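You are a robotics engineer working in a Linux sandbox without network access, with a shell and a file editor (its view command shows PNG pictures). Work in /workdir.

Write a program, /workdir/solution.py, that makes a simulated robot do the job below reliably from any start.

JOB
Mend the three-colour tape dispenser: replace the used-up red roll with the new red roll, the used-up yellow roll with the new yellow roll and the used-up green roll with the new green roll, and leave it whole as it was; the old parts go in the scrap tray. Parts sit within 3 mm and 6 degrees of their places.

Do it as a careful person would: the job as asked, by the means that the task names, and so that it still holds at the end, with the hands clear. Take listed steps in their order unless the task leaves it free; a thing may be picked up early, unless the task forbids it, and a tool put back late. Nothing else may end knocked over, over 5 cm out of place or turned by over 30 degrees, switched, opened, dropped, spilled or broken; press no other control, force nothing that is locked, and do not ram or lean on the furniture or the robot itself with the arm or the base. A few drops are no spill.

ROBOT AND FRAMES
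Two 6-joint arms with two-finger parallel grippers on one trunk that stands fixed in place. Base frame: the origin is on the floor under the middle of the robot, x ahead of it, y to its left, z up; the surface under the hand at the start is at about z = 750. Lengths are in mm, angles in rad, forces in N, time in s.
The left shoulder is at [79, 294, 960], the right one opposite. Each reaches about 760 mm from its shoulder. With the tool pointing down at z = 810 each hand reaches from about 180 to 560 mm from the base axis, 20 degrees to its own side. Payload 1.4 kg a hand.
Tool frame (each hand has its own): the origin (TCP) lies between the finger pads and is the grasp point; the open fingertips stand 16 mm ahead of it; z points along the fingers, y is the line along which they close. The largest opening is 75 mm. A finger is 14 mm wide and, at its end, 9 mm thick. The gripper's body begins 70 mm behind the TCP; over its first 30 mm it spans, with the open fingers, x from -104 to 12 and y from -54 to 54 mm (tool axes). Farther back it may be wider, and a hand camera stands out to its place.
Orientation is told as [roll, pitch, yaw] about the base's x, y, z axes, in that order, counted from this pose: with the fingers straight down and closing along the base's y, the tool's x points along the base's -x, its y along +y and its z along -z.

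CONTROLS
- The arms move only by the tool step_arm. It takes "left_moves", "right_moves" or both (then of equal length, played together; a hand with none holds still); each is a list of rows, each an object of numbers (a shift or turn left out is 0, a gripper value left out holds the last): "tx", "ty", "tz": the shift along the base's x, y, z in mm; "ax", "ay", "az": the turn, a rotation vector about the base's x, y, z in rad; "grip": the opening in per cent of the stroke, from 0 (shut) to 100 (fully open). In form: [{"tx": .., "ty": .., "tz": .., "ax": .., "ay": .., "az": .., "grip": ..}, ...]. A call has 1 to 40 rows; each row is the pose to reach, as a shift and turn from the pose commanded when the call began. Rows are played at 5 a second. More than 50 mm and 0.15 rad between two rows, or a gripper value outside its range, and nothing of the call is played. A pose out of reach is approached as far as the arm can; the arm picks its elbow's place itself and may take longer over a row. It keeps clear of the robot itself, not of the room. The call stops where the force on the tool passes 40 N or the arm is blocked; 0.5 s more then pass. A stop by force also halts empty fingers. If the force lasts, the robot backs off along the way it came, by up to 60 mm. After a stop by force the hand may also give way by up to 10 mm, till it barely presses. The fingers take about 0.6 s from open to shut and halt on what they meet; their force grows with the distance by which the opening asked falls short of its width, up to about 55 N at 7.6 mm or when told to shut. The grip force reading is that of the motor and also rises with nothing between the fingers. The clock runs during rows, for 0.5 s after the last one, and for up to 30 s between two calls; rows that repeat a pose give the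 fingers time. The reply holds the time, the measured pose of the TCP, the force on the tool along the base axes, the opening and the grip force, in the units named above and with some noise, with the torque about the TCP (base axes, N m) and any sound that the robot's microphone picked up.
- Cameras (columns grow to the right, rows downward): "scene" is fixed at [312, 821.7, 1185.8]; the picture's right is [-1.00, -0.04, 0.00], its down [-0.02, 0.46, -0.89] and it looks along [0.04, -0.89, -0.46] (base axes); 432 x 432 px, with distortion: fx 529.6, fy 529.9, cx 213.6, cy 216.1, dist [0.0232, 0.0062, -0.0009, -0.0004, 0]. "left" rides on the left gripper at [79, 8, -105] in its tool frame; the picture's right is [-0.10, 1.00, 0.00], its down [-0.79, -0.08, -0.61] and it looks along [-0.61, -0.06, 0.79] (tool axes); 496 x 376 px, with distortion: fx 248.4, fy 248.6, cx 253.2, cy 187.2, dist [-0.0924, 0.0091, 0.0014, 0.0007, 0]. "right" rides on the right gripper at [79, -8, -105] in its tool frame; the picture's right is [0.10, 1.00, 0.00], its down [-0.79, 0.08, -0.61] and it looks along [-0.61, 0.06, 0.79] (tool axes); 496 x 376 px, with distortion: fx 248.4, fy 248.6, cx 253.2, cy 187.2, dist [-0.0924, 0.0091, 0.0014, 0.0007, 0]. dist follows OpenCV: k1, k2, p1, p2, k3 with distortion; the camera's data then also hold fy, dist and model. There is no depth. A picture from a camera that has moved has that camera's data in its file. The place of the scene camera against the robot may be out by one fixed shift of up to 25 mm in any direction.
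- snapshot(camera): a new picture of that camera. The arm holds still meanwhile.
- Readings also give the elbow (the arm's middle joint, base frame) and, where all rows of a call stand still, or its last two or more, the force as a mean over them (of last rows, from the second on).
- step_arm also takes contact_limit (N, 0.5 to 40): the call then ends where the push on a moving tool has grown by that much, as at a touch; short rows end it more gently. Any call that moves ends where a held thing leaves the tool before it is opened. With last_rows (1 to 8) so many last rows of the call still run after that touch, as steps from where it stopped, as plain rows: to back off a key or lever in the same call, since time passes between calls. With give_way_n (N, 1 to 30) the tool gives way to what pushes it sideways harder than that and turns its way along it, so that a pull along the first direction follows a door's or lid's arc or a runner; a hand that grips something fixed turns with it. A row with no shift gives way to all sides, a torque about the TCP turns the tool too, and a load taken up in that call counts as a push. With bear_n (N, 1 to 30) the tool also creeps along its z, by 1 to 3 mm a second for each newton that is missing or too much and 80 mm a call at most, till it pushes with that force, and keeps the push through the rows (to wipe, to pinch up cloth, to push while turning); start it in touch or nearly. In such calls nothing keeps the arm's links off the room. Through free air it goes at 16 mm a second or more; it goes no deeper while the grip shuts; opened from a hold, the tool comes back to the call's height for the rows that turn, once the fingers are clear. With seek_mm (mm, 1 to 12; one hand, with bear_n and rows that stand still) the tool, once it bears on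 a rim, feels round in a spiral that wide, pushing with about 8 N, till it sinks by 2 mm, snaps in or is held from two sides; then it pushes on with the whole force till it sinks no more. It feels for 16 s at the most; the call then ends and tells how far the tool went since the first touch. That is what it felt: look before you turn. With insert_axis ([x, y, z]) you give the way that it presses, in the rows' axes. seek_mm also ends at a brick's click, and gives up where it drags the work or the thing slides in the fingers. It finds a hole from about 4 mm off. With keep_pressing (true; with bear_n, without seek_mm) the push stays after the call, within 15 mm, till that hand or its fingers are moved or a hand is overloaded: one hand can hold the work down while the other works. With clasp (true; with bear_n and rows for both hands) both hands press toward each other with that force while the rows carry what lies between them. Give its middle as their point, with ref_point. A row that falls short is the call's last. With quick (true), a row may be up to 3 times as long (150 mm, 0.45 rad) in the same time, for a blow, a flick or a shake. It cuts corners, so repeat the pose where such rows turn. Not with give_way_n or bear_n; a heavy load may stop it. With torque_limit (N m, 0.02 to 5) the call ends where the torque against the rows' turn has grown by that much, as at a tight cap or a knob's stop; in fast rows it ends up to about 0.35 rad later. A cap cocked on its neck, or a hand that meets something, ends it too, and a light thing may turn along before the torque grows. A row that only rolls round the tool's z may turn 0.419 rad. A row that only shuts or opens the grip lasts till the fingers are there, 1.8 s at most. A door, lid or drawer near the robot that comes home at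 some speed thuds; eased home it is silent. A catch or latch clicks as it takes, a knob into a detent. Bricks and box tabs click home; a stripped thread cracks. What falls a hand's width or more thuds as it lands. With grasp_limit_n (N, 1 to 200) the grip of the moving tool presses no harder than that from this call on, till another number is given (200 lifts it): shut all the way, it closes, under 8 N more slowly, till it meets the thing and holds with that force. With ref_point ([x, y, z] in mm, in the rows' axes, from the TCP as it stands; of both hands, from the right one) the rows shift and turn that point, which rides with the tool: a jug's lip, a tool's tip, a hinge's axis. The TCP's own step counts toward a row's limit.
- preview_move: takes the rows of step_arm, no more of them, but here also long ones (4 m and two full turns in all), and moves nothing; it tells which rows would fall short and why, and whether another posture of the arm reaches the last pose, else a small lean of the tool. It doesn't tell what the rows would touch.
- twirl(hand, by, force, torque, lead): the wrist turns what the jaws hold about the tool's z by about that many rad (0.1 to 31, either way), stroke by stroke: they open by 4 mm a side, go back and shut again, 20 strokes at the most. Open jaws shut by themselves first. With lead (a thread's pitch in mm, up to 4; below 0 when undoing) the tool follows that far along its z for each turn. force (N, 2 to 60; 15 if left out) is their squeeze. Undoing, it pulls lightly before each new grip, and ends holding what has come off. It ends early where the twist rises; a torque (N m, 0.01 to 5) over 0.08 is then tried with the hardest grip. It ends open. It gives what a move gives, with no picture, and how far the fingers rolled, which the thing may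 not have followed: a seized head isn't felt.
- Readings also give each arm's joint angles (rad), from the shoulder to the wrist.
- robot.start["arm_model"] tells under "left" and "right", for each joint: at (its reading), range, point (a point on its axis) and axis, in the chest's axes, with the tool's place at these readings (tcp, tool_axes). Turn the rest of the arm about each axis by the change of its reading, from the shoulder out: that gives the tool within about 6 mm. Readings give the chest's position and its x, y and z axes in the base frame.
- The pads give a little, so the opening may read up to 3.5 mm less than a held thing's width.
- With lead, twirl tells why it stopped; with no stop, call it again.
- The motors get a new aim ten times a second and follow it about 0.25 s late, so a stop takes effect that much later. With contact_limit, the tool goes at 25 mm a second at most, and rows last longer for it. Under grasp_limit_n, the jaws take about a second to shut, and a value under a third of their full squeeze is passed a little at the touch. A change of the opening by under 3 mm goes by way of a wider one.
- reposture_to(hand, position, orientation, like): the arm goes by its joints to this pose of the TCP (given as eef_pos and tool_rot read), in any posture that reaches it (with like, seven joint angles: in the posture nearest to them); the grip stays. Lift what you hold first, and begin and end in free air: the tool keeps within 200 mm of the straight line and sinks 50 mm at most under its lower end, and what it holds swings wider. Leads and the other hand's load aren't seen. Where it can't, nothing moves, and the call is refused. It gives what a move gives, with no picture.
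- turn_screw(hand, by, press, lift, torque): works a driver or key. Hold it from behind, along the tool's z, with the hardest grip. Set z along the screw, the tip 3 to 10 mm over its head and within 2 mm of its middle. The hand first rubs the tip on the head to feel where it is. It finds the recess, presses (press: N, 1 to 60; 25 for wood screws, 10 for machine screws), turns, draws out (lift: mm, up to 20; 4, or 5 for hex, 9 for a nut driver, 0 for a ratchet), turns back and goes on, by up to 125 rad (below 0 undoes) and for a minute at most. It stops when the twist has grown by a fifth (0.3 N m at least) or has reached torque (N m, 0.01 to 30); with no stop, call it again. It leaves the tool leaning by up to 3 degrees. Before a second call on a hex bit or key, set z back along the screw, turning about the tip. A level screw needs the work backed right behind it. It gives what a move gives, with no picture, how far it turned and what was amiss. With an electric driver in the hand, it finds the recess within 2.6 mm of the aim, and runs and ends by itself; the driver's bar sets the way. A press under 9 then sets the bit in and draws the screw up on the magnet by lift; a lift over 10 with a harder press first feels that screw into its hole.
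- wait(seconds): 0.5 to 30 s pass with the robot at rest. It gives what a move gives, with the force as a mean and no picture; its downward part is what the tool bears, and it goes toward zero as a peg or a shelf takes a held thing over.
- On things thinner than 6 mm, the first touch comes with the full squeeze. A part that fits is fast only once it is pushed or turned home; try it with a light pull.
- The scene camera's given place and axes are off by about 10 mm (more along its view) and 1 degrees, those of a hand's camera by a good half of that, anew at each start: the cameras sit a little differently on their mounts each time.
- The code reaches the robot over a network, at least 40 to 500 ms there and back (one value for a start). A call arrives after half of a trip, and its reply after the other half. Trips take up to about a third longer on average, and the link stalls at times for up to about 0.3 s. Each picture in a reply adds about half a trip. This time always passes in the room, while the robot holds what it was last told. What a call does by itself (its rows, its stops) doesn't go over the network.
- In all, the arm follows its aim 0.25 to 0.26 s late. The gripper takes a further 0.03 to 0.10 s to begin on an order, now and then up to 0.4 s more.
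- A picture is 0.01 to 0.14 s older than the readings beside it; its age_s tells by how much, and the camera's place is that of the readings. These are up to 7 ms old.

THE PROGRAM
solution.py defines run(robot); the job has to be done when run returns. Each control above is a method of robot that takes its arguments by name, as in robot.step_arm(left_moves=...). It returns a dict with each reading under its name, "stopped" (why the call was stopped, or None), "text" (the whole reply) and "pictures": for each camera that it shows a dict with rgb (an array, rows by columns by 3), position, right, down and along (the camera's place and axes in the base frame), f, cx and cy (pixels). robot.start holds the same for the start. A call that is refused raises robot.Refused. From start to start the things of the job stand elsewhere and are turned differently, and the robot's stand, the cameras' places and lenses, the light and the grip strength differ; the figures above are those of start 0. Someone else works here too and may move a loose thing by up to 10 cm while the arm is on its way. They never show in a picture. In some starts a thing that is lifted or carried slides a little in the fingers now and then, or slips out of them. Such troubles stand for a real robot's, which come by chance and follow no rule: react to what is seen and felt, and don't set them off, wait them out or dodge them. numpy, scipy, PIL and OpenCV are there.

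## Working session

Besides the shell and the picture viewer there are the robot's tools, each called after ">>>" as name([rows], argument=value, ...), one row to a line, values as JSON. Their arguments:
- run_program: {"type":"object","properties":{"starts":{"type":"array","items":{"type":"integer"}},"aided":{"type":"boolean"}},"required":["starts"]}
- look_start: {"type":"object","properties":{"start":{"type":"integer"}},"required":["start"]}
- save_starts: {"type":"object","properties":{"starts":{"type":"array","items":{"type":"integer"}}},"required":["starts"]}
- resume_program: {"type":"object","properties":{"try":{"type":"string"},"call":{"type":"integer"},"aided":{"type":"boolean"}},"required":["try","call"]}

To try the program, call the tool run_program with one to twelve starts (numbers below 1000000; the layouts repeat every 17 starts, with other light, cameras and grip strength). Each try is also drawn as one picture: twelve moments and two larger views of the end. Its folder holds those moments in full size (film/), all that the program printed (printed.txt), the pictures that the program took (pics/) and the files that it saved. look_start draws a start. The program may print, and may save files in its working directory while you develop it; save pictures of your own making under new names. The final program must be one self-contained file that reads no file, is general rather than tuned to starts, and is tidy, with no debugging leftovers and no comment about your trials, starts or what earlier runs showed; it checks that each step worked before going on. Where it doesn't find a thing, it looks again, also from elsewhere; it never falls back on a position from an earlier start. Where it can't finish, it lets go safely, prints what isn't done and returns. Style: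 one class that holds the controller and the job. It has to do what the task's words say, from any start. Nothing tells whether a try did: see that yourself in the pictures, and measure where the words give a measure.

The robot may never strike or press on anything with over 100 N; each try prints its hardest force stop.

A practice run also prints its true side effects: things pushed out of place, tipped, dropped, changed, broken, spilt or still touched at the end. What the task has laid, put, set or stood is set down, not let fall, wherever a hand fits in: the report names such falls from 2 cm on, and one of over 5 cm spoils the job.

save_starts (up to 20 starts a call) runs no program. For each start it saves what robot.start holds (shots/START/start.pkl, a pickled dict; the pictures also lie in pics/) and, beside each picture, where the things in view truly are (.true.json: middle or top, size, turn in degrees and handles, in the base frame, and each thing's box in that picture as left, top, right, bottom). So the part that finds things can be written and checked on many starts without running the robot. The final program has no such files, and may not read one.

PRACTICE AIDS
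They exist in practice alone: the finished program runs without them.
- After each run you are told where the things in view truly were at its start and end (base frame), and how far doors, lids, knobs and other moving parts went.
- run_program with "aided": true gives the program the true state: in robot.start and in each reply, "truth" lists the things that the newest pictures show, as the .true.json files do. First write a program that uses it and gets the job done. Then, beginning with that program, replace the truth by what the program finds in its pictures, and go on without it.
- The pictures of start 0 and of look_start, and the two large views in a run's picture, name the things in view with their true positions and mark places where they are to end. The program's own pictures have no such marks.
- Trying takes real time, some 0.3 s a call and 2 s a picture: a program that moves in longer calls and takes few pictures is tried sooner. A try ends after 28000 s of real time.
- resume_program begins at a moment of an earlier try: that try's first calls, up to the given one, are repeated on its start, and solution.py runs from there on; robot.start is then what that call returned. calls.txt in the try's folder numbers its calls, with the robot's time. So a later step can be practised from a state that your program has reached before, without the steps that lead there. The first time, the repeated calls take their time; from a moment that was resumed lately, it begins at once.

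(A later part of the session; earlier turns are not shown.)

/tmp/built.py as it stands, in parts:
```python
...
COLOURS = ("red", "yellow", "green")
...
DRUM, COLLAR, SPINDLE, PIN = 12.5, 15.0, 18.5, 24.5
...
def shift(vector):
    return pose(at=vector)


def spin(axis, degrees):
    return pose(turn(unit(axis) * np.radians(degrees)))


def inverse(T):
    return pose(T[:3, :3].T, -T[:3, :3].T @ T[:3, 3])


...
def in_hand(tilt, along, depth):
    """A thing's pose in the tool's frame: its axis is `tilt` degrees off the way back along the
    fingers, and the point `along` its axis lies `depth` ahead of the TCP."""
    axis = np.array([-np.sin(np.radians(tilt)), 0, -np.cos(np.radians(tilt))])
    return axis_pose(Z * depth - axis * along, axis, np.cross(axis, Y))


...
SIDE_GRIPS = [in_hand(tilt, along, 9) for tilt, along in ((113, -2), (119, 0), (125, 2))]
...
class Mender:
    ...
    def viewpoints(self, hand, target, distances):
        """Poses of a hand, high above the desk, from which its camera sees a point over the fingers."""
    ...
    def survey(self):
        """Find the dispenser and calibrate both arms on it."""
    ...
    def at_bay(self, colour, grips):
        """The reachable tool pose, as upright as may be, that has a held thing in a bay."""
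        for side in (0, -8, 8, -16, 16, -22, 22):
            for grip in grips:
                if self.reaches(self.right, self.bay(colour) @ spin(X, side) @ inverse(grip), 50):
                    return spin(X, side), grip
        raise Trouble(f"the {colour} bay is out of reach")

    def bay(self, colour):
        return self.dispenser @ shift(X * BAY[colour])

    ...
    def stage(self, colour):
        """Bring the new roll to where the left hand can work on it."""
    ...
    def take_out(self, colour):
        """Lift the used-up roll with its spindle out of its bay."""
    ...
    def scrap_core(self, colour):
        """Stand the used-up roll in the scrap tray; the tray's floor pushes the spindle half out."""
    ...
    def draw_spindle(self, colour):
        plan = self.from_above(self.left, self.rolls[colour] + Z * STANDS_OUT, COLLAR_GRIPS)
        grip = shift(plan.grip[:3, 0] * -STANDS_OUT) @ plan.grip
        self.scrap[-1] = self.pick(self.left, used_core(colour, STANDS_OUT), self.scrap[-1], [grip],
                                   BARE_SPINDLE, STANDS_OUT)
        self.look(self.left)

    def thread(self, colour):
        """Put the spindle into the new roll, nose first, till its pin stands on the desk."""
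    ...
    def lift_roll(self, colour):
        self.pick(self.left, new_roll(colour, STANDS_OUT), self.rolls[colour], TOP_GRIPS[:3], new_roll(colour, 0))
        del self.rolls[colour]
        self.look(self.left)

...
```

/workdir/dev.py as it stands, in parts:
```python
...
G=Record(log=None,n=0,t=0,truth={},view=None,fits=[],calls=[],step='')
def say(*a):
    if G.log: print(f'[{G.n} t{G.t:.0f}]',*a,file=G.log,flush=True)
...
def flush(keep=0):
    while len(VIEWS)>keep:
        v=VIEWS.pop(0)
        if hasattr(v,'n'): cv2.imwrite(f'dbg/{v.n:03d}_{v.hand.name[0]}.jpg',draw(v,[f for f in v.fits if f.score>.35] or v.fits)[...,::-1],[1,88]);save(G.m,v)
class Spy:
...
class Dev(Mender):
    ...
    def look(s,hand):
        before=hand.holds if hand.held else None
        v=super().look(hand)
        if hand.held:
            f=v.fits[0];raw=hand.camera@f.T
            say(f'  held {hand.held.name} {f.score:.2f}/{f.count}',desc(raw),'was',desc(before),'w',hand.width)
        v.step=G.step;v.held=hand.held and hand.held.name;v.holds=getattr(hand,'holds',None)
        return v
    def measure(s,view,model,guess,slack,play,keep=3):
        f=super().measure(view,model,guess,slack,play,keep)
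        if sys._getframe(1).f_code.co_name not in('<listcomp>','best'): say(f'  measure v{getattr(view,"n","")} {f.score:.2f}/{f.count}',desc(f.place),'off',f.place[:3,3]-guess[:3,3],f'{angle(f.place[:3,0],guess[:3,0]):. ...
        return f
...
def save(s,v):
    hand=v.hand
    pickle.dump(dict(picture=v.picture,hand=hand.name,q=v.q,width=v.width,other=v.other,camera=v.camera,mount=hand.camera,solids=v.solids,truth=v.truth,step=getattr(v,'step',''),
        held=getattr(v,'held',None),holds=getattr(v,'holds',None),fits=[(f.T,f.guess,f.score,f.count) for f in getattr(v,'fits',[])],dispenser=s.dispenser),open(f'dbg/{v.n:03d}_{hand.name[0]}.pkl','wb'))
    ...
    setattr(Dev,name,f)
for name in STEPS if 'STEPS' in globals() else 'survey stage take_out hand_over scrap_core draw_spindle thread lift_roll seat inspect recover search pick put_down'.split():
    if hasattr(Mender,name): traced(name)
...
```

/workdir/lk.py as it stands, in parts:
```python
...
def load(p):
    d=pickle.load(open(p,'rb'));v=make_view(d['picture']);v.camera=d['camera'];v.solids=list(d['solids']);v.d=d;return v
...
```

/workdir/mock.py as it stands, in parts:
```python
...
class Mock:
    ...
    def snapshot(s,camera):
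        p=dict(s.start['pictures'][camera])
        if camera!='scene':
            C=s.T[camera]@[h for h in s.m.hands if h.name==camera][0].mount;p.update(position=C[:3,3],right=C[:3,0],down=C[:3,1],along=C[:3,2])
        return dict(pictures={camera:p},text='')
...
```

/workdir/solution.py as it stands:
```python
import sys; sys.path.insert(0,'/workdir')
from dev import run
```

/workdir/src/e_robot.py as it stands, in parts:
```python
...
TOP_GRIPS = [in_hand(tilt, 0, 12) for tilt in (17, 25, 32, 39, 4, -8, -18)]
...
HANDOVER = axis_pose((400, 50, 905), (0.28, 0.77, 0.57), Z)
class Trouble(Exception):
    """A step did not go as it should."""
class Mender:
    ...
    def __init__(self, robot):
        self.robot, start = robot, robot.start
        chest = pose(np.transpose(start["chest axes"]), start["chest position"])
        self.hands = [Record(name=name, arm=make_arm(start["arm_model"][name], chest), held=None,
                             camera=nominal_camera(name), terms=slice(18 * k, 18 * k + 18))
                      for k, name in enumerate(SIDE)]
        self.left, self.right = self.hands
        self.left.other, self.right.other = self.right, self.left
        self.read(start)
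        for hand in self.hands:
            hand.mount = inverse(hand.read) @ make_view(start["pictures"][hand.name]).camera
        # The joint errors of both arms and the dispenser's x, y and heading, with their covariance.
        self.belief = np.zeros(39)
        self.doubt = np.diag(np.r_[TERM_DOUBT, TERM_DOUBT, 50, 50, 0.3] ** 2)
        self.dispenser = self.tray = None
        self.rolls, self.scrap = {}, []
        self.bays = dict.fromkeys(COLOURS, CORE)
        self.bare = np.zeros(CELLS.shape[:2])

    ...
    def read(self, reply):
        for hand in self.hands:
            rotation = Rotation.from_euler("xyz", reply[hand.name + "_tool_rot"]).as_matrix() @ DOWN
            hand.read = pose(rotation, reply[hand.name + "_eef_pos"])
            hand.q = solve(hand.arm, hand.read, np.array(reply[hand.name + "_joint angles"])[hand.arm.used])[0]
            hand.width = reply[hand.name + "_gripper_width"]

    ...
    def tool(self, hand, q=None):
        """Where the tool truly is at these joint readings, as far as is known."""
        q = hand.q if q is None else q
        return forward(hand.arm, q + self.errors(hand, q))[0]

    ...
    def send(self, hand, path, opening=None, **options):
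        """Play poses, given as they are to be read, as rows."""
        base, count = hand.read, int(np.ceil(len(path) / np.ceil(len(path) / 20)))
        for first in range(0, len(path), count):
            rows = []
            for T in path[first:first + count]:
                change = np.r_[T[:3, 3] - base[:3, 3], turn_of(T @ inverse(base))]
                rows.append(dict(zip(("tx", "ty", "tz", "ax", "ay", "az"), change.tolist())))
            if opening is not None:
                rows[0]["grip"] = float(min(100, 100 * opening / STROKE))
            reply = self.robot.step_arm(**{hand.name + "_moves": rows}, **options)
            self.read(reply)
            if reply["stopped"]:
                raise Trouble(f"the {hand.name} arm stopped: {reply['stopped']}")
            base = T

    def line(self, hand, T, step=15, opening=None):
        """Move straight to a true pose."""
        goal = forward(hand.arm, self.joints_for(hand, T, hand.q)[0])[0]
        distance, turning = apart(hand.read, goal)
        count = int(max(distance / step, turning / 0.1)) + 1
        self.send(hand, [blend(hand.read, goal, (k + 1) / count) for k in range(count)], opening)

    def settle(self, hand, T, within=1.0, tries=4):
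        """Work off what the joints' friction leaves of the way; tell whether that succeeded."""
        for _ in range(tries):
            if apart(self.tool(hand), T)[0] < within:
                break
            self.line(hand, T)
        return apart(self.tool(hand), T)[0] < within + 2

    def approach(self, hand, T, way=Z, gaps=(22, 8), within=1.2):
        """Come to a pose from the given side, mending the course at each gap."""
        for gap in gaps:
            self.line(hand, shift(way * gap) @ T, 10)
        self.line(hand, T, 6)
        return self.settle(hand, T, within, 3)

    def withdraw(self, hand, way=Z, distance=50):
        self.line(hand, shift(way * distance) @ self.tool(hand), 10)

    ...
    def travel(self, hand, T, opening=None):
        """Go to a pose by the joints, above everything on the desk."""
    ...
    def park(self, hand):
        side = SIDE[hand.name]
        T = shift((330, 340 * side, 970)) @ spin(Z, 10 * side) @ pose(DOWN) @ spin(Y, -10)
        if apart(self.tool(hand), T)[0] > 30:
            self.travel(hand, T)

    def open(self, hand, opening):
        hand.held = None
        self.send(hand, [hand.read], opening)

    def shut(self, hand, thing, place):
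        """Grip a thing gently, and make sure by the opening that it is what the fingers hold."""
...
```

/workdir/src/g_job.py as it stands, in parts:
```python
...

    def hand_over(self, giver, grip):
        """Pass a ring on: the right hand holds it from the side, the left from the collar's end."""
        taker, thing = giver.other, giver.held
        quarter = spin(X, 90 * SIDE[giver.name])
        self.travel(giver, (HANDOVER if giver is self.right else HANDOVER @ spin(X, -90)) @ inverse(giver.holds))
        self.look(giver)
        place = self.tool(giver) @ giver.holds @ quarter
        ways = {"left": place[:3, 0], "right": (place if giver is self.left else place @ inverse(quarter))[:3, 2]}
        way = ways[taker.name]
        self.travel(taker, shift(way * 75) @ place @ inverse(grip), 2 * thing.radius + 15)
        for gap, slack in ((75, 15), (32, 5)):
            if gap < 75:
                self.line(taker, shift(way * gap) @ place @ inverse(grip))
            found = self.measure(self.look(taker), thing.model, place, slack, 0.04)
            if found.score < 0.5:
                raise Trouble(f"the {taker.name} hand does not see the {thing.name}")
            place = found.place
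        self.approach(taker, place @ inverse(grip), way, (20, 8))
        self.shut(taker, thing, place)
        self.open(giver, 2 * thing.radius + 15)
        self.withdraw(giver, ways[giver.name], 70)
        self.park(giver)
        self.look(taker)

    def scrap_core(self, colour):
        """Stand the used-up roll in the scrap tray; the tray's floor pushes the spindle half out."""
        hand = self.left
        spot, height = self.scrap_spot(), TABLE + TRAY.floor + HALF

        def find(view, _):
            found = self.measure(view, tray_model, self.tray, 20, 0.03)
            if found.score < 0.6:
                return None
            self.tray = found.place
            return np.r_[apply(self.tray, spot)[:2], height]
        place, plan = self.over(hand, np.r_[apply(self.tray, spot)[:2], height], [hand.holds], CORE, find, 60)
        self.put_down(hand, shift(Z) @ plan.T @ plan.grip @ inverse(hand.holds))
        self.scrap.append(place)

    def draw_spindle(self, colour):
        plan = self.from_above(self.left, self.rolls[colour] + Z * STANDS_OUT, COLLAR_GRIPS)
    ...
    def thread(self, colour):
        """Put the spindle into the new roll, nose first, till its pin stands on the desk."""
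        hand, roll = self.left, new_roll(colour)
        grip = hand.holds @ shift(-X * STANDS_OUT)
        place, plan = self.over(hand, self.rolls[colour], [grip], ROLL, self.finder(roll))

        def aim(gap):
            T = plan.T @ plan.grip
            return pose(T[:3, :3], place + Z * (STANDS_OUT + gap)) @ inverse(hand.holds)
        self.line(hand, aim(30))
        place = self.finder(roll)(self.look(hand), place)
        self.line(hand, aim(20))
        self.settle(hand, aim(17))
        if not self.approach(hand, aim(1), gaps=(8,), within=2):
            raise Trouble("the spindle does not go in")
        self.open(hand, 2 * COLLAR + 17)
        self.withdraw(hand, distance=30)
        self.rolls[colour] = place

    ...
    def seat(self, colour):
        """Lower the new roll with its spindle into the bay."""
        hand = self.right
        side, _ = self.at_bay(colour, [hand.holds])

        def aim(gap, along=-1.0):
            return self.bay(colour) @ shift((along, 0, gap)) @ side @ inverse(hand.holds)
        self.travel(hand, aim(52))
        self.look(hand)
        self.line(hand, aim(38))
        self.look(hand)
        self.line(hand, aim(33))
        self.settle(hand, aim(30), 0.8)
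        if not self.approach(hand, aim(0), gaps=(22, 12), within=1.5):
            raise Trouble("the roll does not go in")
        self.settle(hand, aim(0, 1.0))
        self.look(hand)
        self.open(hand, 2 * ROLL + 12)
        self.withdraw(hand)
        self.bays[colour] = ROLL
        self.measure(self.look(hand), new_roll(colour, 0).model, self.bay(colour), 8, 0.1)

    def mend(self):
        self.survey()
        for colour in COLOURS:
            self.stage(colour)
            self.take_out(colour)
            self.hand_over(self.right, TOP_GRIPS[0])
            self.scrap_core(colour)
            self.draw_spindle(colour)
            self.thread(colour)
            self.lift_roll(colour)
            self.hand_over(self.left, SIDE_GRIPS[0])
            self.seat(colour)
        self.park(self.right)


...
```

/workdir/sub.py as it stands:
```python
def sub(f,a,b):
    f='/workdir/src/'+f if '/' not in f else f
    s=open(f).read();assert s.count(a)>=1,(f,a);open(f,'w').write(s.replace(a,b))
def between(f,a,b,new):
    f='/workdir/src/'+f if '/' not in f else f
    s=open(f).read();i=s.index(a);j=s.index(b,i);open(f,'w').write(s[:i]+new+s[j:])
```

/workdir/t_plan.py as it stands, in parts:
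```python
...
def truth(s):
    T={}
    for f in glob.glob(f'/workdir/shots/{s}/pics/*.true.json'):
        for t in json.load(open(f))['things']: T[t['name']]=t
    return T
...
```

```bash
cd /workdir && python3 - <<'EOF'
from sub import *
sub('e_robot.py','''            self.read(reply)
            if reply["stopped"]:''','''            self.read(reply)
            self.sounds += str(reply.get("heard"))
            if reply["stopped"]:''')
sub('e_robot.py','''        self.dispenser = self.tray = None
''','''        self.dispenser = self.tray = None
        self.sounds = ""
''')
between('g_job.py','    def hand_over','    def scrap_core','''    def hand_over(self, giver, grip):
        """Pass a ring on: the right hand holds it from the side, the left from the collar's end."""
        taker, thing = giver.other, giver.held
        frames = {"right": HANDOVER, "left": HANDOVER @ spin(X, -97)}
        self.travel(giver, frames[giver.name] @ inverse(giver.holds))
        self.look(giver)
        place = self.tool(giver) @ giver.holds @ inverse(frames[giver.name]) @ frames[taker.name]
        ways = {"left": place[:3, 0], "right": (place @ inverse(frames[taker.name]) @ HANDOVER)[:3, 2]}
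        way = ways[taker.name]
        self.travel(taker, shift(way * 75) @ place @ inverse(grip), 2 * thing.radius + 13)
        for gap, slack in ((75, 15), (32, 5)):
            if gap < 75:
                self.line(taker, shift(way * gap) @ place @ inverse(grip))
            found = self.measure(self.look(taker), thing.model, place, slack, 0.04)
            if found.score < 0.5:
                raise Trouble(f"the {taker.name} hand does not see the {thing.name}")
            place = found.place
        self.approach(taker, place @ inverse(grip), way, (20, 8), 2)
        self.shut(taker, thing, place)
        released = self.tool(giver) @ giver.holds
        self.open(giver, 2 * thing.radius + 15)
        if giver is self.left:
            self.push_home(released)
        self.withdraw(giver, ways[giver.name], 70)
        self.park(giver)
        self.look(taker)

    def push_home(self, place):
        """Push on the collar with the left fingertips till the spindle snaps into the roll."""
        hand, axis = self.left, place[:3, 0]
        touch = place @ inverse(in_hand(17, SPINDLE, 16))
        self.line(hand, shift(axis * 16) @ touch, 10)
        self.send(hand, [hand.read], 11)
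        self.settle(hand, shift(axis * 10) @ touch, 1.5, 2)
        self.sounds = ""
        for depth in (4, 12, 20, 28, 36, 44):
            self.line(hand, shift(axis * -depth) @ touch, 6)
            if "snap" in self.sounds:
                return

''')
sub('g_job.py','self.hand_over(self.right, TOP_GRIPS[0])','self.hand_over(self.right, in_hand(17, 0, 15))')
sub('g_job.py','''        self.line(hand, aim(20))
        self.settle(hand, aim(17))
        if not self.approach(hand, aim(1), gaps=(8,), within=2):''','''        if not self.approach(hand, aim(1), gaps=(23, 19, 16, 9), within=2.5):''')
sub('g_job.py','''        self.line(hand, aim(33))
        self.settle(hand, aim(30), 0.8)
        if not self.approach(hand, aim(0), gaps=(22, 12), within=1.5):''','''        if not self.approach(hand, aim(0), gaps=(34, 31, 28, 22, 12), within=1.5):''')
s=open('dev.py').read().replace("seat inspect","seat push_home inspect");open('dev.py','w').write(s)
EOF
```

```text
(no output)
```

>>> run_program(starts=[0,3], aided=true)

```text
start 0: the program ran to its end; ended at 521 s after 338 calls; force stops 0; side effects: tp spindle2 is still touched; picture: runs/016_start0/film.png
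truly, at the start (base frame, mm): three-colour tape dispenser middle [370.0, 90.0, 778.0], turned -143.0 degrees; ribbed spindle middle [427.0, 105.0, 795.0], turned -147.0 degrees; ribbed spindle middle [384.0, 72.0, 795.0], turned -147.0 degrees; ribbed spindle middle [341.0, 40.0, 795.0], turned -147.0 degrees; red roll middle [572.0, -43.0, 759.0], turned -55.0 degrees; yellow roll middle [265.0, -298.0, 759.0], turned 68.0 degrees; green roll middle [370.0, -93.0, 759.0], turned 177.0 degrees; used-up red roll middle [427.0, 105.0, 795.0], turned 38.0 degrees; used-up yellow roll middle [384.0, 72.0, 795.0], turned 38.0 degrees; used-up green roll middle [341.0, 40.0, 795.0], turned 38.0 degrees; scrap top [471.0, 338.0, 754.0], turned -86.0 degrees; scrap tray middle [471.0, 338.0, 762.0], turned -86.0 degrees; supply tray middle [471.0, -228.0, 756.0], turned -95.0 degrees; tape spindle middle [622.0, 37.0, 787.0], turned 90.0 degrees; empty tape core middle [622.0, 34.0, 787.0], turned 100.0 degrees; tape dispenser middle [612.0, 37.0, 776.0], turned -90.0 degrees
truly, at the end (base frame, mm): three-colour tape dispenser middle [370.0, 90.0, 778.0], turned -143.0 degrees; ribbed spindle middle [428.0, 105.0, 795.0], turned 128.0 degrees; ribbed spindle middle [383.0, 71.0, 795.0], turned 127.0 degrees; ribbed spindle middle [273.0, -127.0, 774.0], turned 35.0 degrees; red roll middle [428.0, 105.0, 795.0], turned -52.0 degrees; yellow roll middle [383.0, 71.0, 795.0], turned 127.0 degrees; green roll middle [272.0, -127.0, 759.0], turned -55.0 degrees; used-up red roll middle [419.0, 337.0, 763.0], turned 104.0 degrees; used-up yellow roll middle [513.0, 342.0, 763.0], turned 106.0 degrees; used-up green roll middle [464.0, 314.0, 763.0], turned 100.0 degrees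; scrap top [471.0, 338.0, 754.0], turned -86.0 degrees; supply tray middle [471.0, -228.0, 756.0], turned -95.0 degrees; tape end middle [577.0, -121.0, 756.0], slid to 0.0 (shut 0.0, open 90.0); clear tape roll middle [601.0, -122.0, 756.0], turned -90.0 degrees; tape dispenser middle [612.0, 37.0, 776.0], turned -90.0 degrees; empty tape core middle [622.0, 34.0, 787.0], turned 100.0 degrees
truly, parts that move: front right aerial turns from 0 (shut) to -75 (open) degrees: -16.2 at the start, -16.2 to -16.2 on the way, -16.2 at the end; stapler arm turns from 0 (shut) to 9 (open) degrees: -0 at the start, -0 to -0 on the way, -0 at the end; tape end slides from 0 (shut) to 90 (open) mm: 0 at the start, 0 to 0 on the way, 0 at the end; right aerial turns from 0 (shut) to -75 (open) degrees: -5.1 at the start, -5.1 to -5.1 on the way, -5.1 at the end

start 3: the program ran to its end; ended at 252 s after 137 calls; force stops 0; side effects: none; picture: runs/016_start3/film.png
truly, at the start (base frame, mm): three-colour tape dispenser middle [313.0, 83.0, 778.0], turned -93.0 degrees; ribbed spindle middle [339.0, 136.0, 795.0], turned -97.0 degrees; ribbed spindle middle [336.0, 82.0, 795.0], turned -97.0 degrees; ribbed spindle middle [334.0, 28.0, 795.0], turned -97.0 degrees; red roll middle [336.0, -65.0, 759.0], turned -174.0 degrees; yellow roll middle [541.0, 126.0, 759.0], turned 168.0 degrees; green roll middle [465.0, -294.0, 759.0], turned -32.0 degrees; used-up red roll middle [339.0, 136.0, 795.0], turned 88.0 degrees; used-up yellow roll middle [336.0, 82.0, 795.0], turned 88.0 degrees; used-up green roll middle [334.0, 28.0, 795.0], turned 88.0 degrees; scrap top [401.0, 344.0, 754.0], turned -95.0 degrees; scrap tray middle [401.0, 344.0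, 762.0], turned -95.0 degrees; supply tray middle [395.0, -190.0, 756.0], turned -90.0 degrees; front right aerial middle [670.0, 403.0, 820.0], turned to -16.2 degrees (shut 0.0, open -75.0); tape end middle [577.0, -121.0, 756.0], slid to 0.0 (shut 0.0, open 90.0); tape spindle middle [622.0, 37.0, 787.0], turned 90.0 degrees
truly, at the end (base frame, mm): three-colour tape dispenser middle [313.0, 83.0, 778.0], turned -93.0 degrees; ribbed spindle middle [339.0, 135.0, 795.0], turned -8.0 degrees; ribbed spindle middle [336.0, 82.0, 795.0], turned -5.0 degrees; ribbed spindle middle [333.0, 28.0, 795.0], turned -5.0 degrees; red roll middle [339.0, 135.0, 795.0], turned 178.0 degrees; yellow roll middle [541.0, 126.0, 759.0], turned 168.0 degrees; green roll middle [465.0, -294.0, 759.0], turned -32.0 degrees; used-up red roll middle [350.0, 348.0, 763.0], turned 107.0 degrees; used-up yellow roll middle [336.0, 82.0, 795.0], turned 10.0 degrees; used-up green roll middle [333.0, 28.0, 795.0], turned 8.0 degrees; scrap top [401.0, 344.0, 754.0], turned -95.0 degrees; scrap tray middle [401.0, 344.0, 762.0], turned -95.0 degrees; tape dispenser middle [612.0, 37.0, 776.0], turned -90.0 degrees; tape spindle middle [622.0, 37.0, 787.0], turned 90.0 degrees; empty tape core middle [622.0, 33.0, 787.0], turned 100.0 degrees; supply tray middle [395.0, -190.0, 756.0], turned -90.0 degrees
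truly, parts that move: front right aerial turns from 0 (shut) to -75 (open) degrees: -16.2 at the start, -16.2 to -16.2 on the way, -16.2 at the end; tape end slides from 0 (shut) to 90 (open) mm: 0 at the start, 0 to 0 on the way, 0 at the end; stapler arm turns from 0 (shut) to 9 (open) degrees: -0 at the start, -0 to -0 on the way, -0 at the end
```

```bash
cd /workdir; for s in 0 3; do echo "#### $s"; grep -v "learn\|cam \|0 calls\|held\|== pick\|== put" runs/016_start$s/log.txt | cut -c1-150; done
```

```text
#### 0
[0 t0] == survey
[25 t52] dispenser [388.4  78.2 793.1] ax[79 62  0] [384.  72. 795.] tray [472.  346.8 747.2] ax[100   9  -2] [471. 338. 762.]
[25 t52] red [585.8 -32.8 755.3] [572. -43. 759.]
[25 t52] yellow [ 278.3 -297.6  756.6] [ 265. -298.  759.]
[25 t52] green [382.2 -90.3 755.1] [370. -93. 759.]
[25 t52] == stage red
[27 t85]   measure v27 0.81/160 [577.6 -38.9 753.9] ax[  1   1 100] off [-8.3 -6.1 -1.4] 1.0deg
[31 t90]   settle right 1 calls err [-0.4 -0.5  0.2] 0.2deg True
[32 t92]   shut right on new red roll w 53.4 f 14.8
[35 t99]   settle right 1 calls err [-0.1 -0.2 -1. ] 0.6deg True
[40 t106] == take_out red
[42 t109]   measure v42 0.69/83 [429.4 109.4 795.1] ax[79 62 -2] off [0.4 0.2 0.2] 0.6deg
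[46 t116]   shut right on used-up red roll w 33.2 f 12.2
[48 t118] == hand_over right
[50 t122]   settle right 1 calls err [-0.5 -0.6 -0.4] 0.2deg True
[53 t125]   measure v53 0.66/66 [397.8  43.2 903.8] ax[29 76 58] off [-0.8 -5.8 -1.1] 0.4deg
[55 t128]   measure v55 0.71/70 [397.9  44.7 904.7] ax[29 75 59] off [0.1 1.6 0.9] 0.9deg
[61 t134]   settle left 3 calls err [ 1.9  1.7 -2. ] 0.7deg True
[62 t136]   shut left on used-up red roll w 33.3 f 10.7
[66 t142] == scrap_core red
[68 t148]   measure v68 1.00/87 [471.9 344.1 748.7] ax[100   8  -1] off [-0.2 -2.7  1.5] 0.5deg
[70 t152] !! step_arm None ['heard: pop']
[72 t154] == draw_spindle red
[74 t156]   measure v74 0.70/88 [420.7 341.5 765.3] ax[ -1   0 100] off [-1.3  1.5  1.8] 0.5deg
[78 t162]   shut left on spindle w 28.6 f 14.9
[80 t164] == thread red
[83 t170]   measure v83 0.80/120 [ 280.7 -130.5  761.4] ax[  1   1 100] off [-3.3 -6.5  1.9] 0.8deg
[85 t172]   measure v85 0.85/118 [ 279.6 -130.9  761.7] ax[  0   2 100] off [-1.1 -0.4  0.4] 1.0deg
[92 t180] == lift_roll red
[94 t180]   measure v94 0.79/119 [ 277.3 -127.6  762.9] ax[  1   1 100] off [-2.3  3.3  1.2] 0.7deg
[100 t187]   settle left 3 calls err [ 0.3  0.3 -1.8] 0.1deg True
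[101 t189]   shut left on new red roll w 52.2 f 14.9
[103 t191] == hand_over left
[107 t200]   measure v107 0.98/126 [402.   50.6 908.4] ax[30 77 56] off [-0.4  1.4 -3.2] 2.3deg
[109 t202]   measure v109 0.95/122 [401.9  52.  909.8] ax[30 75 58] off [-0.1  1.4  1.4] 1.4deg
[113 t207]   shut right on new red roll w 51.6 f 15.5
[114 t208] == push_home
[118 t216]   settle left 2 calls err [-0.2 -0.4 -1.2] 0.1deg True
[119 t218] !! step_arm None ['heard: snap']
[122 t224] == seat red
[133 t236]   settle right 1 calls err [0.6 0.5 0.1] 0.3deg True
[135 t237]   settle right 2 calls err [-0.6  0.3  0.1] 0.2deg True
[139 t241]   measure v139 0.57/81 [430.2 108.2 795.8] ax[78 62 -6] off [-0.2 -0.5  0.5] 3.3deg
[139 t241] == stage yellow
[141 t246]   measure v141 0.96/190 [ 275.5 -297.2  755.4] ax[ -1   1 100] off [-2.7  0.5 -1.3] 0.9deg
[145 t253]   shut right on new yellow roll w 53.4 f 15.0
[152 t265] == take_out yellow
[154 t268]   measure v154 0.78/93 [385.9  76.4 795.7] ax[79 62 -1] off [-0.1 -0.2  0.5] 0.6deg
[158 t273]   shut right on used-up yellow roll w 33.4 f 12.2
[160 t275] == hand_over right
[164 t282]   measure v164 0.72/73 [400.2  47.9 912. ] ax[30 74 60] off [-0.1 -7.2 -1.7] 1.4deg
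[166 t284]   measure v166 0.73/72 [400.1  49.6 913. ] ax[30 73 61] off [-0.   1.7  1. ] 0.8deg
[172 t289]   settle left 3 calls err [ 2.1  1.5 -2.5] 0.8deg True
[173 t291]   shut left on used-up yellow roll w 32.9 f 10.5
[177 t298] == scrap_core yellow
[179 t302]   measure v179 1.00/46 [470.2 345.7 748.6] ax[100   8  -1] off [-1.7  1.5 -0.1] 0.1deg
[182 t306] !! step_arm None ['heard: pop']
[184 t308]   settle left 3 calls err [-1.9  0.3 -3.2] 0.5deg True
[186 t310] == draw_spindle yellow
[188 t312]   measure v188 0.69/86 [514.4 349.2 764.6] ax[  0   0 100] off [-5.6 -0.6  1.1] 0.1deg
[192 t318]   shut left on spindle w 28.6 f 14.4
[194 t320] == thread yellow
[197 t326]   measure v197 0.90/152 [ 283.1 -129.3  760.5] ax[  0   2 100] off [-0.9 -5.3  1. ] 0.9deg
[199 t329]   measure v199 0.87/123 [ 282.3 -129.5  760.7] ax[  1   1 100] off [-0.8 -0.2  0.3] 0.8deg
[206 t336]   settle left 2 calls err [-0.1  0.3  0.1] 0.3deg True
[208 t338] == lift_roll yellow
[210 t340]   measure v210 0.92/137 [ 279.5 -127.4  761. ] ax[ -2   1 100] off [-2.8  2.1  0.3] 1.2deg
[216 t346]   settle left 3 calls err [-0.3  1.2 -1.8] 0.2deg True
[217 t348]   shut left on new yellow roll w 52.5 f 14.6
[219 t350] == hand_over left
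[223 t360]   measure v223 0.98/129 [402.7  46.  908.1] ax[25 79 56] off [ 0.1 -0.9 -3.3] 1.6deg
[225 t362]   measure v225 0.98/126 [402.2  48.1 909.2] ax[25 78 57] off [-0.5  2.1  1.1] 1.0deg
[229 t368]   shut right on new yellow roll w 52.0 f 16.3
[230 t369] == push_home
[234 t377]   settle left 2 calls err [-0.7 -1.1 -1.7] 0.3deg True
[236 t380] !! step_arm None ['heard: snap']
[239 t387] == seat yellow
[252 t400]   settle right 3 calls err [-0.1  1.7 -0.2] 0.4deg True
[253 t401]   settle right 1 calls err [-0.4 -0.3 -0.3] 0.3deg True
[257 t404]   measure v257 0.57/80 [386.6  75.3 795.6] ax[78 62 -5] off [-0.9 -1.2 -0.1] 2.4deg
[257 t404] == stage green
[259 t408]   measure v259 0.77/152 [377.7 -89.7 758.5] ax[ -1   1 100] off [-4.5  0.6  3.4] 0.6deg
[264 t414]   settle right 2 calls err [0.5 0.1 1. ] 0.2deg True
[265 t416]   shut right on new green roll w 53.0 f 14.3
[273 t431] == take_out green
[275 t436]   measure v275 0.66/80 [345.5  45.2 794.8] ax[79 62 -1] off [ 1.   0.9 -0.8] 0.4deg
[279 t441]   shut right on used-up green roll w 33.3 f 12.9
[281 t443] == hand_over right
[285 t452]   measure v285 0.69/71 [400.4  50.4 911.1] ax[29 77 57] off [-1.2 -3.7 -2. ] 0.3deg
[287 t454]   measure v287 0.73/72 [400.5  49.7 912. ] ax[31 74 59] off [ 0.  -0.7  0.9] 1.8deg
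[293 t460]   settle left 3 calls err [ 1.7  2.  -2.8] 0.8deg True
[294 t461]   shut left on used-up green roll w 33.6 f 11.8
[298 t468] == scrap_core green
[300 t472]   measure v300 1.00/59 [470.8 345.1 748.4] ax[100   8  -1] off [ 0.7 -0.6 -0.3] 0.2deg
[303 t477] !! step_arm None ['heard: pop']
[305 t479]   settle left 3 calls err [-4.6 -0.2 -3.6] 1.3deg False
[307 t482] == draw_spindle green
[309 t483]   measure v309 0.67/84 [465.1 320.9 763.7] ax[  0   0 100] off [-7.8 -0.2  0.2] 0.2deg
[313 t488]   settle left 1 calls err [-0.4 -0.1 -1. ] 0.2deg True
[314 t490]   shut left on spindle w 28.8 f 14.7
[316 t492] == thread green
[319 t498]   measure v319 0.83/150 [ 284.7 -128.8  760.6] ax[  0   1 100] off [ 0.7 -4.8  1.1] 0.7deg
[321 t501]   measure v321 0.77/106 [ 283.4 -129.2  760.5] ax[  1   1 100] off [-1.3 -0.4 -0.1] 0.8deg
[328 t507]   settle left 2 calls err [-0.3 -0.4 -0.9] 0.2deg True
[330 t510] == lift_roll green
[332 t511]   measure v332 0.62/94 [ 281.8 -126.5  760.5] ax[  0   1 100] off [-1.6  2.7  0. ] 0.4deg
[336 t516]   settle left 1 calls err [-0.2  0.2 -0.8] 0.3deg True
[337 t518]   shut left on new green roll w 52.7 f 14.9
[338 t521] cpu 93.138520797
#### 3
[0 t0] == survey
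[22 t49] dispenser [342.9  85.9 793.5] ax[  4 100   0] [336.  82. 795.] tray [404.4 348.9 746.8] ax[100  -7  -2] [401. 344. 762.]
[22 t49] red [352.6 -67.3 754.2] [336. -65. 759.]
[22 t49] yellow [556.2 144.5 753.2] [541. 126. 759.]
[22 t49] green [ 485.9 -293.6  749. ] [ 465. -294.  759.]
[22 t49] == stage red
[24 t82]   measure v24 0.89/176 [346.8 -58.8 758.2] ax[ -1   0 100] off [-5.8  8.5  4. ] 0.6deg
[30 t90]   settle right 3 calls err [0.9 0.3 1.3] 0.3deg True
[31 t92]   shut right on new red roll w 51.8 f 15.3
[37 t102]   settle right 1 calls err [-0.8  1.2 -0.8] 0.5deg True
[39 t105] == take_out red
[41 t109]   measure v41 0.82/98 [345.8 142.5 794.2] ax[  2 100  -1] off [ 0.1  1.  -0.6] 0.7deg
[45 t114]   settle right 1 calls err [-0.6 -0.4 -0.7] 0.4deg True
[46 t116]   shut right on used-up red roll w 33.4 f 11.2
[48 t118] == hand_over right
[52 t126]   measure v52 0.72/78 [398.   53.6 912.1] ax[29 76 58] off [ 0.1 -0.1  0.7] 0.8deg
[54 t128]   measure v54 0.75/82 [398.5  52.6 911. ] ax[31 76 57] off [ 0.5 -0.9 -1. ] 1.5deg
[60 t135]   settle left 3 calls err [ 1.4  1.  -2.5] 0.4deg True
[61 t137]   shut left on used-up red roll w 33.4 f 8.0
[65 t144] == scrap_core red
[67 t150]   measure v67 1.00/86 [403.8 350.8 747.3] ax[100  -8  -2] off [-0.6  1.8  0.5] 0.3deg
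[69 t154] !! step_arm None ['heard: pop']
[71 t157] == draw_spindle red
[73 t158]   measure v73 0.82/105 [354.2 355.1 762.9] ax[  0   0 100] off [ 0.3  0.6 -0.6] 0.1deg
[77 t166]   shut left on spindle w 28.5 f 16.0
[79 t168] == thread red
[81 t173]   measure v81 0.92/177 [475.3  -0.7 757.1] ax[  1   1 100] off [-0.7 -0.7 -2.4] 0.9deg
[83 t175]   measure v83 0.96/136 [476.5  -0.  757.3] ax[  0   1 100] off [1.3 0.6 0.2] 0.8deg
[90 t184] == lift_roll red
[92 t186]   measure v92 0.92/138 [474.8   1.2 757.7] ax[  1   1 100] off [-1.8  1.2  0.3] 1.0deg
[96 t191]   settle left 1 calls err [-0.5  0.2 -0.8] 0.3deg True
[97 t193]   shut left on new red roll w 53.3 f 15.7
[99 t195] == hand_over left
[103 t205]   measure v103 1.00/130 [400.3  45.4 909.9] ax[28 76 58] off [-2.   0.6 -3.3] 1.3deg
[105 t207]   measure v105 1.00/127 [399.9  45.6 911.2] ax[29 75 59] off [-0.4  0.2  1.3] 1.0deg
[109 t212]   settle right 1 calls err [ 0.4  1.  -0.4] 0.2deg True
[110 t214]   shut right on new red roll w 52.6 f 14.2
[111 t215] == push_home
[115 t225]   settle left 2 calls err [-0.9 -0.5  0.7] 0.2deg True
[117 t228] !! step_arm None ['heard: snap']
[120 t233] == seat red
[133 t248]   settle right 3 calls err [0.1 0.3 0.9] 0.1deg True
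[137 t252]   measure v137 0.56/79 [345.4 139.8 795.6] ax[  2 100  -5] off [ 0.4 -1.2  0.3] 2.8deg
[137 t252] == stage yellow
[137 t252] TROUBLE in pick a place is out of the right arm's reach
[137 t252] TROUBLE in stage a place is out of the right arm's reach
[137 t252] END a place is out of the right arm's reach
[137 t252] cpu 65.235114374
```

```bash
cd /workdir && sed -i 's|/workdir/runs/{int(sys.argv\[1\]):03d}_\*|/workdir/runs/{int(sys.argv[1].split(":")[0]):03d}_start{(sys.argv[1]+":*").split(":")[1]}|' C && cat > L <<'EOF'
#!/bin/bash
# show the log of a run: L run[:start] [from] [count]
r=${1%%:*}; s=${1#*:}; [ "$s" = "$1" ] && s='*'
grep -v "  learn\|cam \|0 calls" runs/$(printf %03d $((10#$r)))_start$s/log.txt | tail -n +${2:-1} | head -n ${3:-500} | cut -c1-170
EOF
./L 16:0 | tail -8; ./C 16:0 332 338 "green roll" spindle | cut -c1-260; ./C 15 217 220 "yellow roll"| cut -c1-260; python3 - <<'EOF'
import pickle
c=pickle.load(open('/workdir/runs/016_start0/calls.pkl','rb'))
print(c[-1][2]['text'][:500]); print([(t['name'],t['centre']) for t in c[-1][2]['truth'] if 'green' in t['name']])
EOF
./L 16:0 | grep held; ls runs/016_start0/film
```

```text
[332 t511]   measure v332 0.62/94 [ 281.8 -126.5  760.5] ax[  0   1 100] off [-1.6  2.7  0. ] 0.4deg
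[336 t516]   settle left 1 calls err [-0.2  0.2 -0.8] 0.3deg True
[337 t518]   shut left on new green roll w 52.7 f 14.9
[338 t521] !! step_arm stopped in row 6 (left hand): the held thing left the tool; the commanded pose is now the measured one ['stopped in row 6 (left hand): the held thi
[338 t521] TROUBLE in pick the left arm stopped: stopped in row 6 (left hand): the held thing left the tool; the commanded pose is now the measured one
[338 t521] TROUBLE in lift_roll the left arm stopped: stopped in row 6 (left hand): the held thing left the tool; the commanded pose is now the measured one
[338 t521] END the left arm stopped: stopped in row 6 (left hand): the held thing left the tool; the commanded pose is now the measured one
[338 t521] cpu 93.138520797
332 snapshot [('ribbed spindle', [428.0, 105.0, 795.0], 90), ('ribbed spindle', [383.0, 71.0, 795.0], 90), ('ribbed spindle', [273.0, -128.0, 774.0], 177), ('green roll', [274.0, -128.0, 759.0], 0), ('used-up green roll', [464.0, 314.0, 763.0], 180)]
333 t514 l4 [ -1.9   4.  -36.1] gNone | L [ 273.8 -128.9  801. ] F[ 2 -4  0] w69.7 R [ 322.3 -340.6  970.4] F[0 0 0] w49.1 
334 t515 l3 [ -2.    0.6 -20.1] gNone | L [ 271.1 -127.6  779.2] F[-1  2  0] w69.7 R [ 322.3 -340.6  970.4] F[-1  0 -1] w49.1 
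335 t516 l2 [ 0.7 -0.7 -6.3] gNone | L [ 270.6 -127.9  772.7] F[0 1 1] w69.7 R [ 322.3 -340.6  970.4] F[0 0 0] w49.1 
336 t516 l1 [ 1.2 -0.4  0.2] gNone | L [ 271.6 -128.1  772.1] F[-1  3  0] w69.7 R [ 322.3 -340.6  970.4] F[0 0 0] w49.1 
337 t518 l1 [0. 0. 0.] g0 | L [ 272.1 -129.   772.4] F[ 0 -1  1] w52.7 R [ 322.4 -340.6  970.4] F[ 0  0 -1] w49.1 
338 t521 l6 [-0.   0.1 50.3] gNone | L [ 271.1 -127.7  816.7] F[-1 -1  0] w32.1 R [ 322.4 -340.5  970.4] F[0 0 0] w49.1 stopped in row 6 (left hand): the held thing left the tool; the commanded pose is now the measured one
217 t371 l1 [0. 0. 0.] g0 | L [436.  -25.2 771. ] F[0 1 1] w52.1 R [ 329.7 -341.5  975. ] F[1 0 0] w48.8 
218 t373 l5 [-0.6  0.5 49.7] gNone | L [432.6 -22.3 812. ] F[ 0  0 -1] w52.1 R [ 329.7 -341.5  975. ] F[ 0 -1  0] w48.8 
219 snapshot [('yellow roll', [433.0, -18.0, 800.0], 1), ('used-up yellow roll', [369.0, 301.0, 763.0], 180)]
220 t376 l15 [-29.9  71.9 100.8] gNone | L [421.4  -7.3 925.8] F[-2  2 -2] w37.5 R [ 329.8 -341.6  975. ] F[2 0 0] w48.8 stopped in row 7 (left hand): the held thing left the tool; the commanded pose is now the measured one
t: 520.8
left_eef_pos: [271.1, -127.7, 816.7]
left_tool_rot: [0.019, -0.281, -1.105]
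left_force: [-0.7, -0.6, -0.1]
left_moment: [0.07, 0.01, -0.01]
left_gripper_width: 32.1
left_gripper_force: 0.0
left_joint angles: [1.119, 0.822, 0.0, 1.312, 0.726, 1.593, 0.014]
left_elbow: [155.7, 111.2, 1141.6]
right_eef_pos: [322.4, -340.5, 970.4]
right_tool_rot: [0.028, -0.137, -0.187]
right_force: [0.2, -0.4, 0.4]
right_moment: [0.0, -0.02, 0.01]
right_gripper_width: 49.1
right_gripper_force: 0.1
right_jo
[('green roll', [272.0, -127.0, 759.0]), ('used-up green roll', [464.0, 314.0, 763.0])]
[36 t99]   held new red roll 0.96/161 [-1.   0.4 12.7] ax[-54   1 -84] was [ 0.1  0.  11.7] ax[-53   0 -85] w 53.4
[48 t118]   held used-up red roll 0.68/55 [-4.9  0.3  9.6] ax[-91   1  42] was [-2.6  0.   8.8] ax[-92   0  39] w 33.2
[51 t122]   held used-up red roll 0.91/73 [-5.2  0.3  9.7] ax[-91  -1  41] was [-4.9  0.3  9.6] ax[-91   0  42] w 33.2
[66 t142]   held used-up red roll 0.74/92 [ 0.6 -0.1 20. ] ax[-27  -1 -96] was [-0.6 -0.  13.3] ax[-29   0 -96] w 33.3
[68 t148]   held used-up red roll 0.82/103 [ 1.8 -0.  18.1] ax[-35   0 -94] was [ 0.6 -0.1 20. ] ax[-27   0 -96] w 33.3
[80 t164]   held spindle 0.60/31 [ 1.9 -0.5 27.1] ax[-24   2 -97] was [ 3.3 -0.  19.8] ax[-29   0 -96] w 28.6
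[83 t170]   held spindle 0.91/51 [ 6.7 -0.2 34.6] ax[-21   0 -98] was [ 1.9 -0.5 27.1] ax[-24   0 -97] w 28.5
[85 t172]   held spindle 0.67/38 [ 6.7 -0.2 34.5] ax[-18   1 -98] was [ 6.7 -0.2 34.6] ax[-21   0 -98] w 28.5
[103 t191]   held new red roll 0.66/95 [-2.3 -0.1 11.2] ax[-25   2 -97] was [-1.7 -0.  12.1] ax[-29   0 -96] w 52.2
[105 t195]   held new red roll 0.56/81 [-2.5 -0.1 11.6] ax[-25   1 -97] was [-2.3 -0.1 11.2] ax[-25   0 -97] w 52.2
[122 t224]   held new red roll 0.89/106 [-2.9  0.2 11.1] ax[-91   1  41] was [-2.2 -0.  10.4] ax[-92   0  39] w 51.6
[124 t227]   held new red roll 0.72/86 [-1.9  0.3  9.7] ax[-92   1  40] was [-2.9  0.2 11.1] ax[-91   0  41] w 51.6
[126 t229]   held new red roll 0.74/90 [-1.5  0.2  9.1] ax[-92   1  40] was [-1.9  0.3  9.7] ax[-92   0  40] w 51.6
[136 t237]   held new red roll 0.31/39 [ 1.1 -0.3  7.5] ax[-89  -2  46] was [-1.5  0.2  9.1] ax[-92   0  40] w 51.6
[148 t258]   held new yellow roll 0.96/158 [-2.1  0.5 12.5] ax[-43  -1 -90] was [ 0.2  0.  12.5] ax[-42   0 -91] w 53.4
[160 t275]   held used-up yellow roll 0.60/50 [-3.  -0.1  8. ] ax[-91   2  42] was [-2.7  0.   8.7] ax[-92   0  39] w 33.4
[162 t278]   held used-up yellow roll 0.83/70 [-5.1  0.3 10.2] ax[-91   0  41] was [-3.  -0.1  8. ] ax[-91   0  42] w 33.4
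[177 t298]   held used-up yellow roll 0.71/91 [ 2.2 -0.1 20.4] ax[-26  -1 -97] was [-0.2  0.  12.6] ax[-29   0 -96] w 33.1
[179 t302]   held used-up yellow roll 0.81/105 [ 2.9 -0.1 19.5] ax[-33   0 -94] was [ 2.2 -0.1 20.4] ax[-26   0 -97] w 32.9
[194 t320]   held spindle 0.61/31 [ 1.8 -0.1 26. ] ax[-19  -1 -98] was [ 3.  0. 20.] ax[-29   0 -96] w 28.6
[197 t326]   held spindle 0.98/50 [ 1.7 -0.1 26.2] ax[-18  -1 -98] was [ 1.8 -0.1 26. ] ax[-19   0 -98] w 28.6
[199 t329]   held spindle 0.82/42 [ 0.8 -0.2 27.3] ax[-18  -1 -98] was [ 1.7 -0.1 26.2] ax[-18   0 -98] w 28.6
[219 t350]   held new yellow roll 0.69/103 [ 1.2 -0.   9.1] ax[-32   1 -95] was [-0.2 -0.  12.3] ax[-29   0 -96] w 52.5
[221 t355]   held new yellow roll 0.61/89 [ 0.2 -0.  10.5] ax[-31  -1 -95] was [ 1.2 -0.   9.1] ax[-32   0 -95] w 52.5
[239 t387]   held new yellow roll 0.86/101 [-3.   0.2 10. ] ax[-92   0  40] was [-2.3  0.   9.8] ax[-92   0  39] w 52.0
[241 t390]   held new yellow roll 0.87/103 [-2.6  0.4  9.5] ax[-92   0  40] was [-3.   0.2 10. ] ax[-92   0  40] w 52.0
[243 t392]   held new yellow roll 0.88/105 [-2.3  0.3  9.2] ax[-92   0  40] was [-2.6  0.4  9.5] ax[-92   0  40] w 52.0
[254 t401]   held new yellow roll 0.35/42 [-2.3  0.3  9. ] ax[-92   0  40] was [-2.3  0.3  9.2] ax[-92   0  40] w 52.0
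[269 t425]   held new green roll 0.62/104 [-0.7  0.5 11.8] ax[-63   0 -77] was [ 1.   0.  12.3] ax[-64   0 -77] w 53.0
[281 t443]   held used-up green roll 0.69/57 [-4.1  0.4  8.9] ax[-91   2  41] was [-2.2  0.   8.8] ax[-92   0  39] w 33.3
[283 t446]   held used-up green roll 0.89/73 [-5.3  0.3 10.1] ax[-91   0  41] was [-4.1  0.4  8.9] ax[-91   0  41] w 33.3
[298 t468]   held used-up green roll 0.75/95 [ 1.8 -0.2 20.6] ax[-25   0 -97] was [-0.6 -0.  14.6] ax[-29   0 -96] w 32.8
[300 t472]   held used-up green roll 0.82/105 [ 2.5 -0.3 19.7] ax[-33   1 -95] was [ 1.8 -0.2 20.6] ax[-25   0 -97] w 32.8
[316 t492]   held spindle 0.67/34 [ 2.8 -0.1 25.1] ax[-24  -2 -97] was [ 3.4 -0.  20.5] ax[-29   0 -96] w 28.8
[319 t498]   held spindle 1.00/51 [ 2.2 -0.1 25.9] ax[-20  -1 -98] was [ 2.8 -0.1 25.1] ax[-24   0 -97] w 28.8
[321 t501]   held spindle 0.71/36 [ 1.8 -0.1 26.4] ax[-21  -1 -98] was [ 2.2 -0.1 25.9] ax[-20   0 -98] w 28.8
[338 t521] !! step_arm stopped in row 6 (left hand): the held thing left the tool; the commanded pose is now the measured one ['stopped in row 6 (left hand): the held thi
[338 t521] TROUBLE in pick the left arm stopped: stopped in row 6 (left hand): the held thing left the tool; the commanded pose is now the measured one
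[338 t521] TROUBLE in lift_roll the left arm stopped: stopped in row 6 (left hand): the held thing left the tool; the commanded pose is now the measured one
[338 t521] END the left arm stopped: stopped in row 6 (left hand): the held thing left the tool; the commanded pose is now the measured one
00_0s.png
01_30s.png
02_48s.png
03_104s.png
04_132s.png
05_159s.png
06_200s.png
07_241s.png
08_302s.png
09_375s.png
10_438s.png
11_521s.png
```

```bash
cd /workdir && cat > x_drop.py <<'EOF'
from dev import *
def run(robot):
    os.makedirs('dbg',exist_ok=True);G.log=open('log.txt','w')
    m=Dev(Spy(robot));G.m=m;L,R=m.left,m.right
    kind='ABC'[int(os.getcwd().split('start')[-1])%3] if 'start' in os.getcwd() else 'ABC'[int(robot.start['left_eef_pos'][0]*10)%3]
    def drop(h,name):
        at=m.tool(h)[:3,3];m.open(h,75);m.robot.wait(seconds=3)
        m.robot.snapshot(camera='scene');m.robot.snapshot(camera=h.name)
        t=G.truth.get(name) if name!='spindle' else None
        sp=[(s['centre'],s['tilt']) for s in G.spindles if s['centre'][2]!=795]
        say('DROP',name,at,'->',t and (t['centre'],t['tilt']),sp)
        target=np.r_[(np.array(t['centre']) if t else at)[:2],765]
        m.park(h.other)
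        try:
            if not list(m.viewpoints(h,target,(200,))): m.park(h);h=h.other
            vs=list(m.viewpoints(h,target,(200,290)))
            for T in vs[::max(1,len(vs)//3)][:4]:
                m.travel(h,T);v=m.look(h);v.step='drop '+name;save(m,v)
                say('VIEW',G.n,[(s['name'][:9],s['centre'],s['tilt']) for s in v.truth if s['name']==name or ('ribbed' in s['name'] and s['centre'][2]!=795)])
        except Trouble as e: say(e)
        m.park(h)
    def upto(c,n):
        steps=[lambda:m.take_out(c),lambda:m.hand_over(R,in_hand(17,0,15)),lambda:m.scrap_core(c),lambda:m.draw_spindle(c),lambda:m.thread(c),lambda:m.lift_roll(c),lambda:m.hand_over(L,SIDE_GRIPS[0])]
        if n>4: m.stage(c)
        for s in steps[:n]: s()
    def aside(h,d): m.line(h,shift(d)@m.tool(h))
    def A1(c): upto(c,1);m.travel(R,HANDOVER@inverse(R.holds));drop(R,f'used-up {c} roll')
    def A2(c): upto(c,4);aside(L,(0,-25,0));drop(L,'spindle')
    def A3(c): upto(c,7);side,_=m.at_bay(c,[R.holds]);m.travel(R,m.bay(c)@shift((8,10,70))@side@inverse(R.holds));drop(R,f'{c} roll')
    def B1(c): upto(c,1);aside(R,(5,5,10));drop(R,f'used-up {c} roll')
    def B2(c): upto(c,4);aside(L,(10,-130,60));drop(L,'spindle')
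    def B3(c): upto(c,6);m.travel(L,HANDOVER@spin(X,-97)@inverse(L.holds));drop(L,f'{c} roll')
    def C1(c): upto(c,2);aside(L,(30,110,0));drop(L,f'used-up {c} roll')
    def C2(c): upto(c,4);drop(L,'spindle')
    def C3(c): upto(c,7);drop(R,f'{c} roll')
    try:
        m.survey()
        for f,c in zip({'A':(A3,A2,A1),'B':(B3,B2,B1),'C':(C3,C2,C1)}[kind],COLOURS):
            try: say('CASE',f.__name__);f(c)
            except Trouble as e:
                say('NATURAL',e)
                for h in m.hands:
                    if 'left the' in str(e) and h.held: drop(h,f'{c} roll' if 'new' in h.held.name else 'spindle' if 'spindle' in h.held.name else f'used-up {c} roll')
                    h.held=None
    except Exception: say(traceback.format_exc()[-900:])
    flush();pickle.dump(G.calls,open('calls.pkl','wb'))
EOF
python3 - <<'EOF'
import pickle
print({s:'ABC'[int(pickle.load(open(f'/workdir/shots/{s}/start.pkl','rb'))['left_eef_pos'][0]*10)%3] for s in range(17)})
EOF
echo "import sys; sys.path.insert(0,'/workdir'); from x_drop import run" > solution.py
```

```text
{0: 'B', 1: 'B', 2: 'B', 3: 'A', 4: 'A', 5: 'B', 6: 'B', 7: 'A', 8: 'A', 9: 'A', 10: 'B', 11: 'B', 12: 'B', 13: 'C', 14: 'B', 15: 'A', 16: 'B'}
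```

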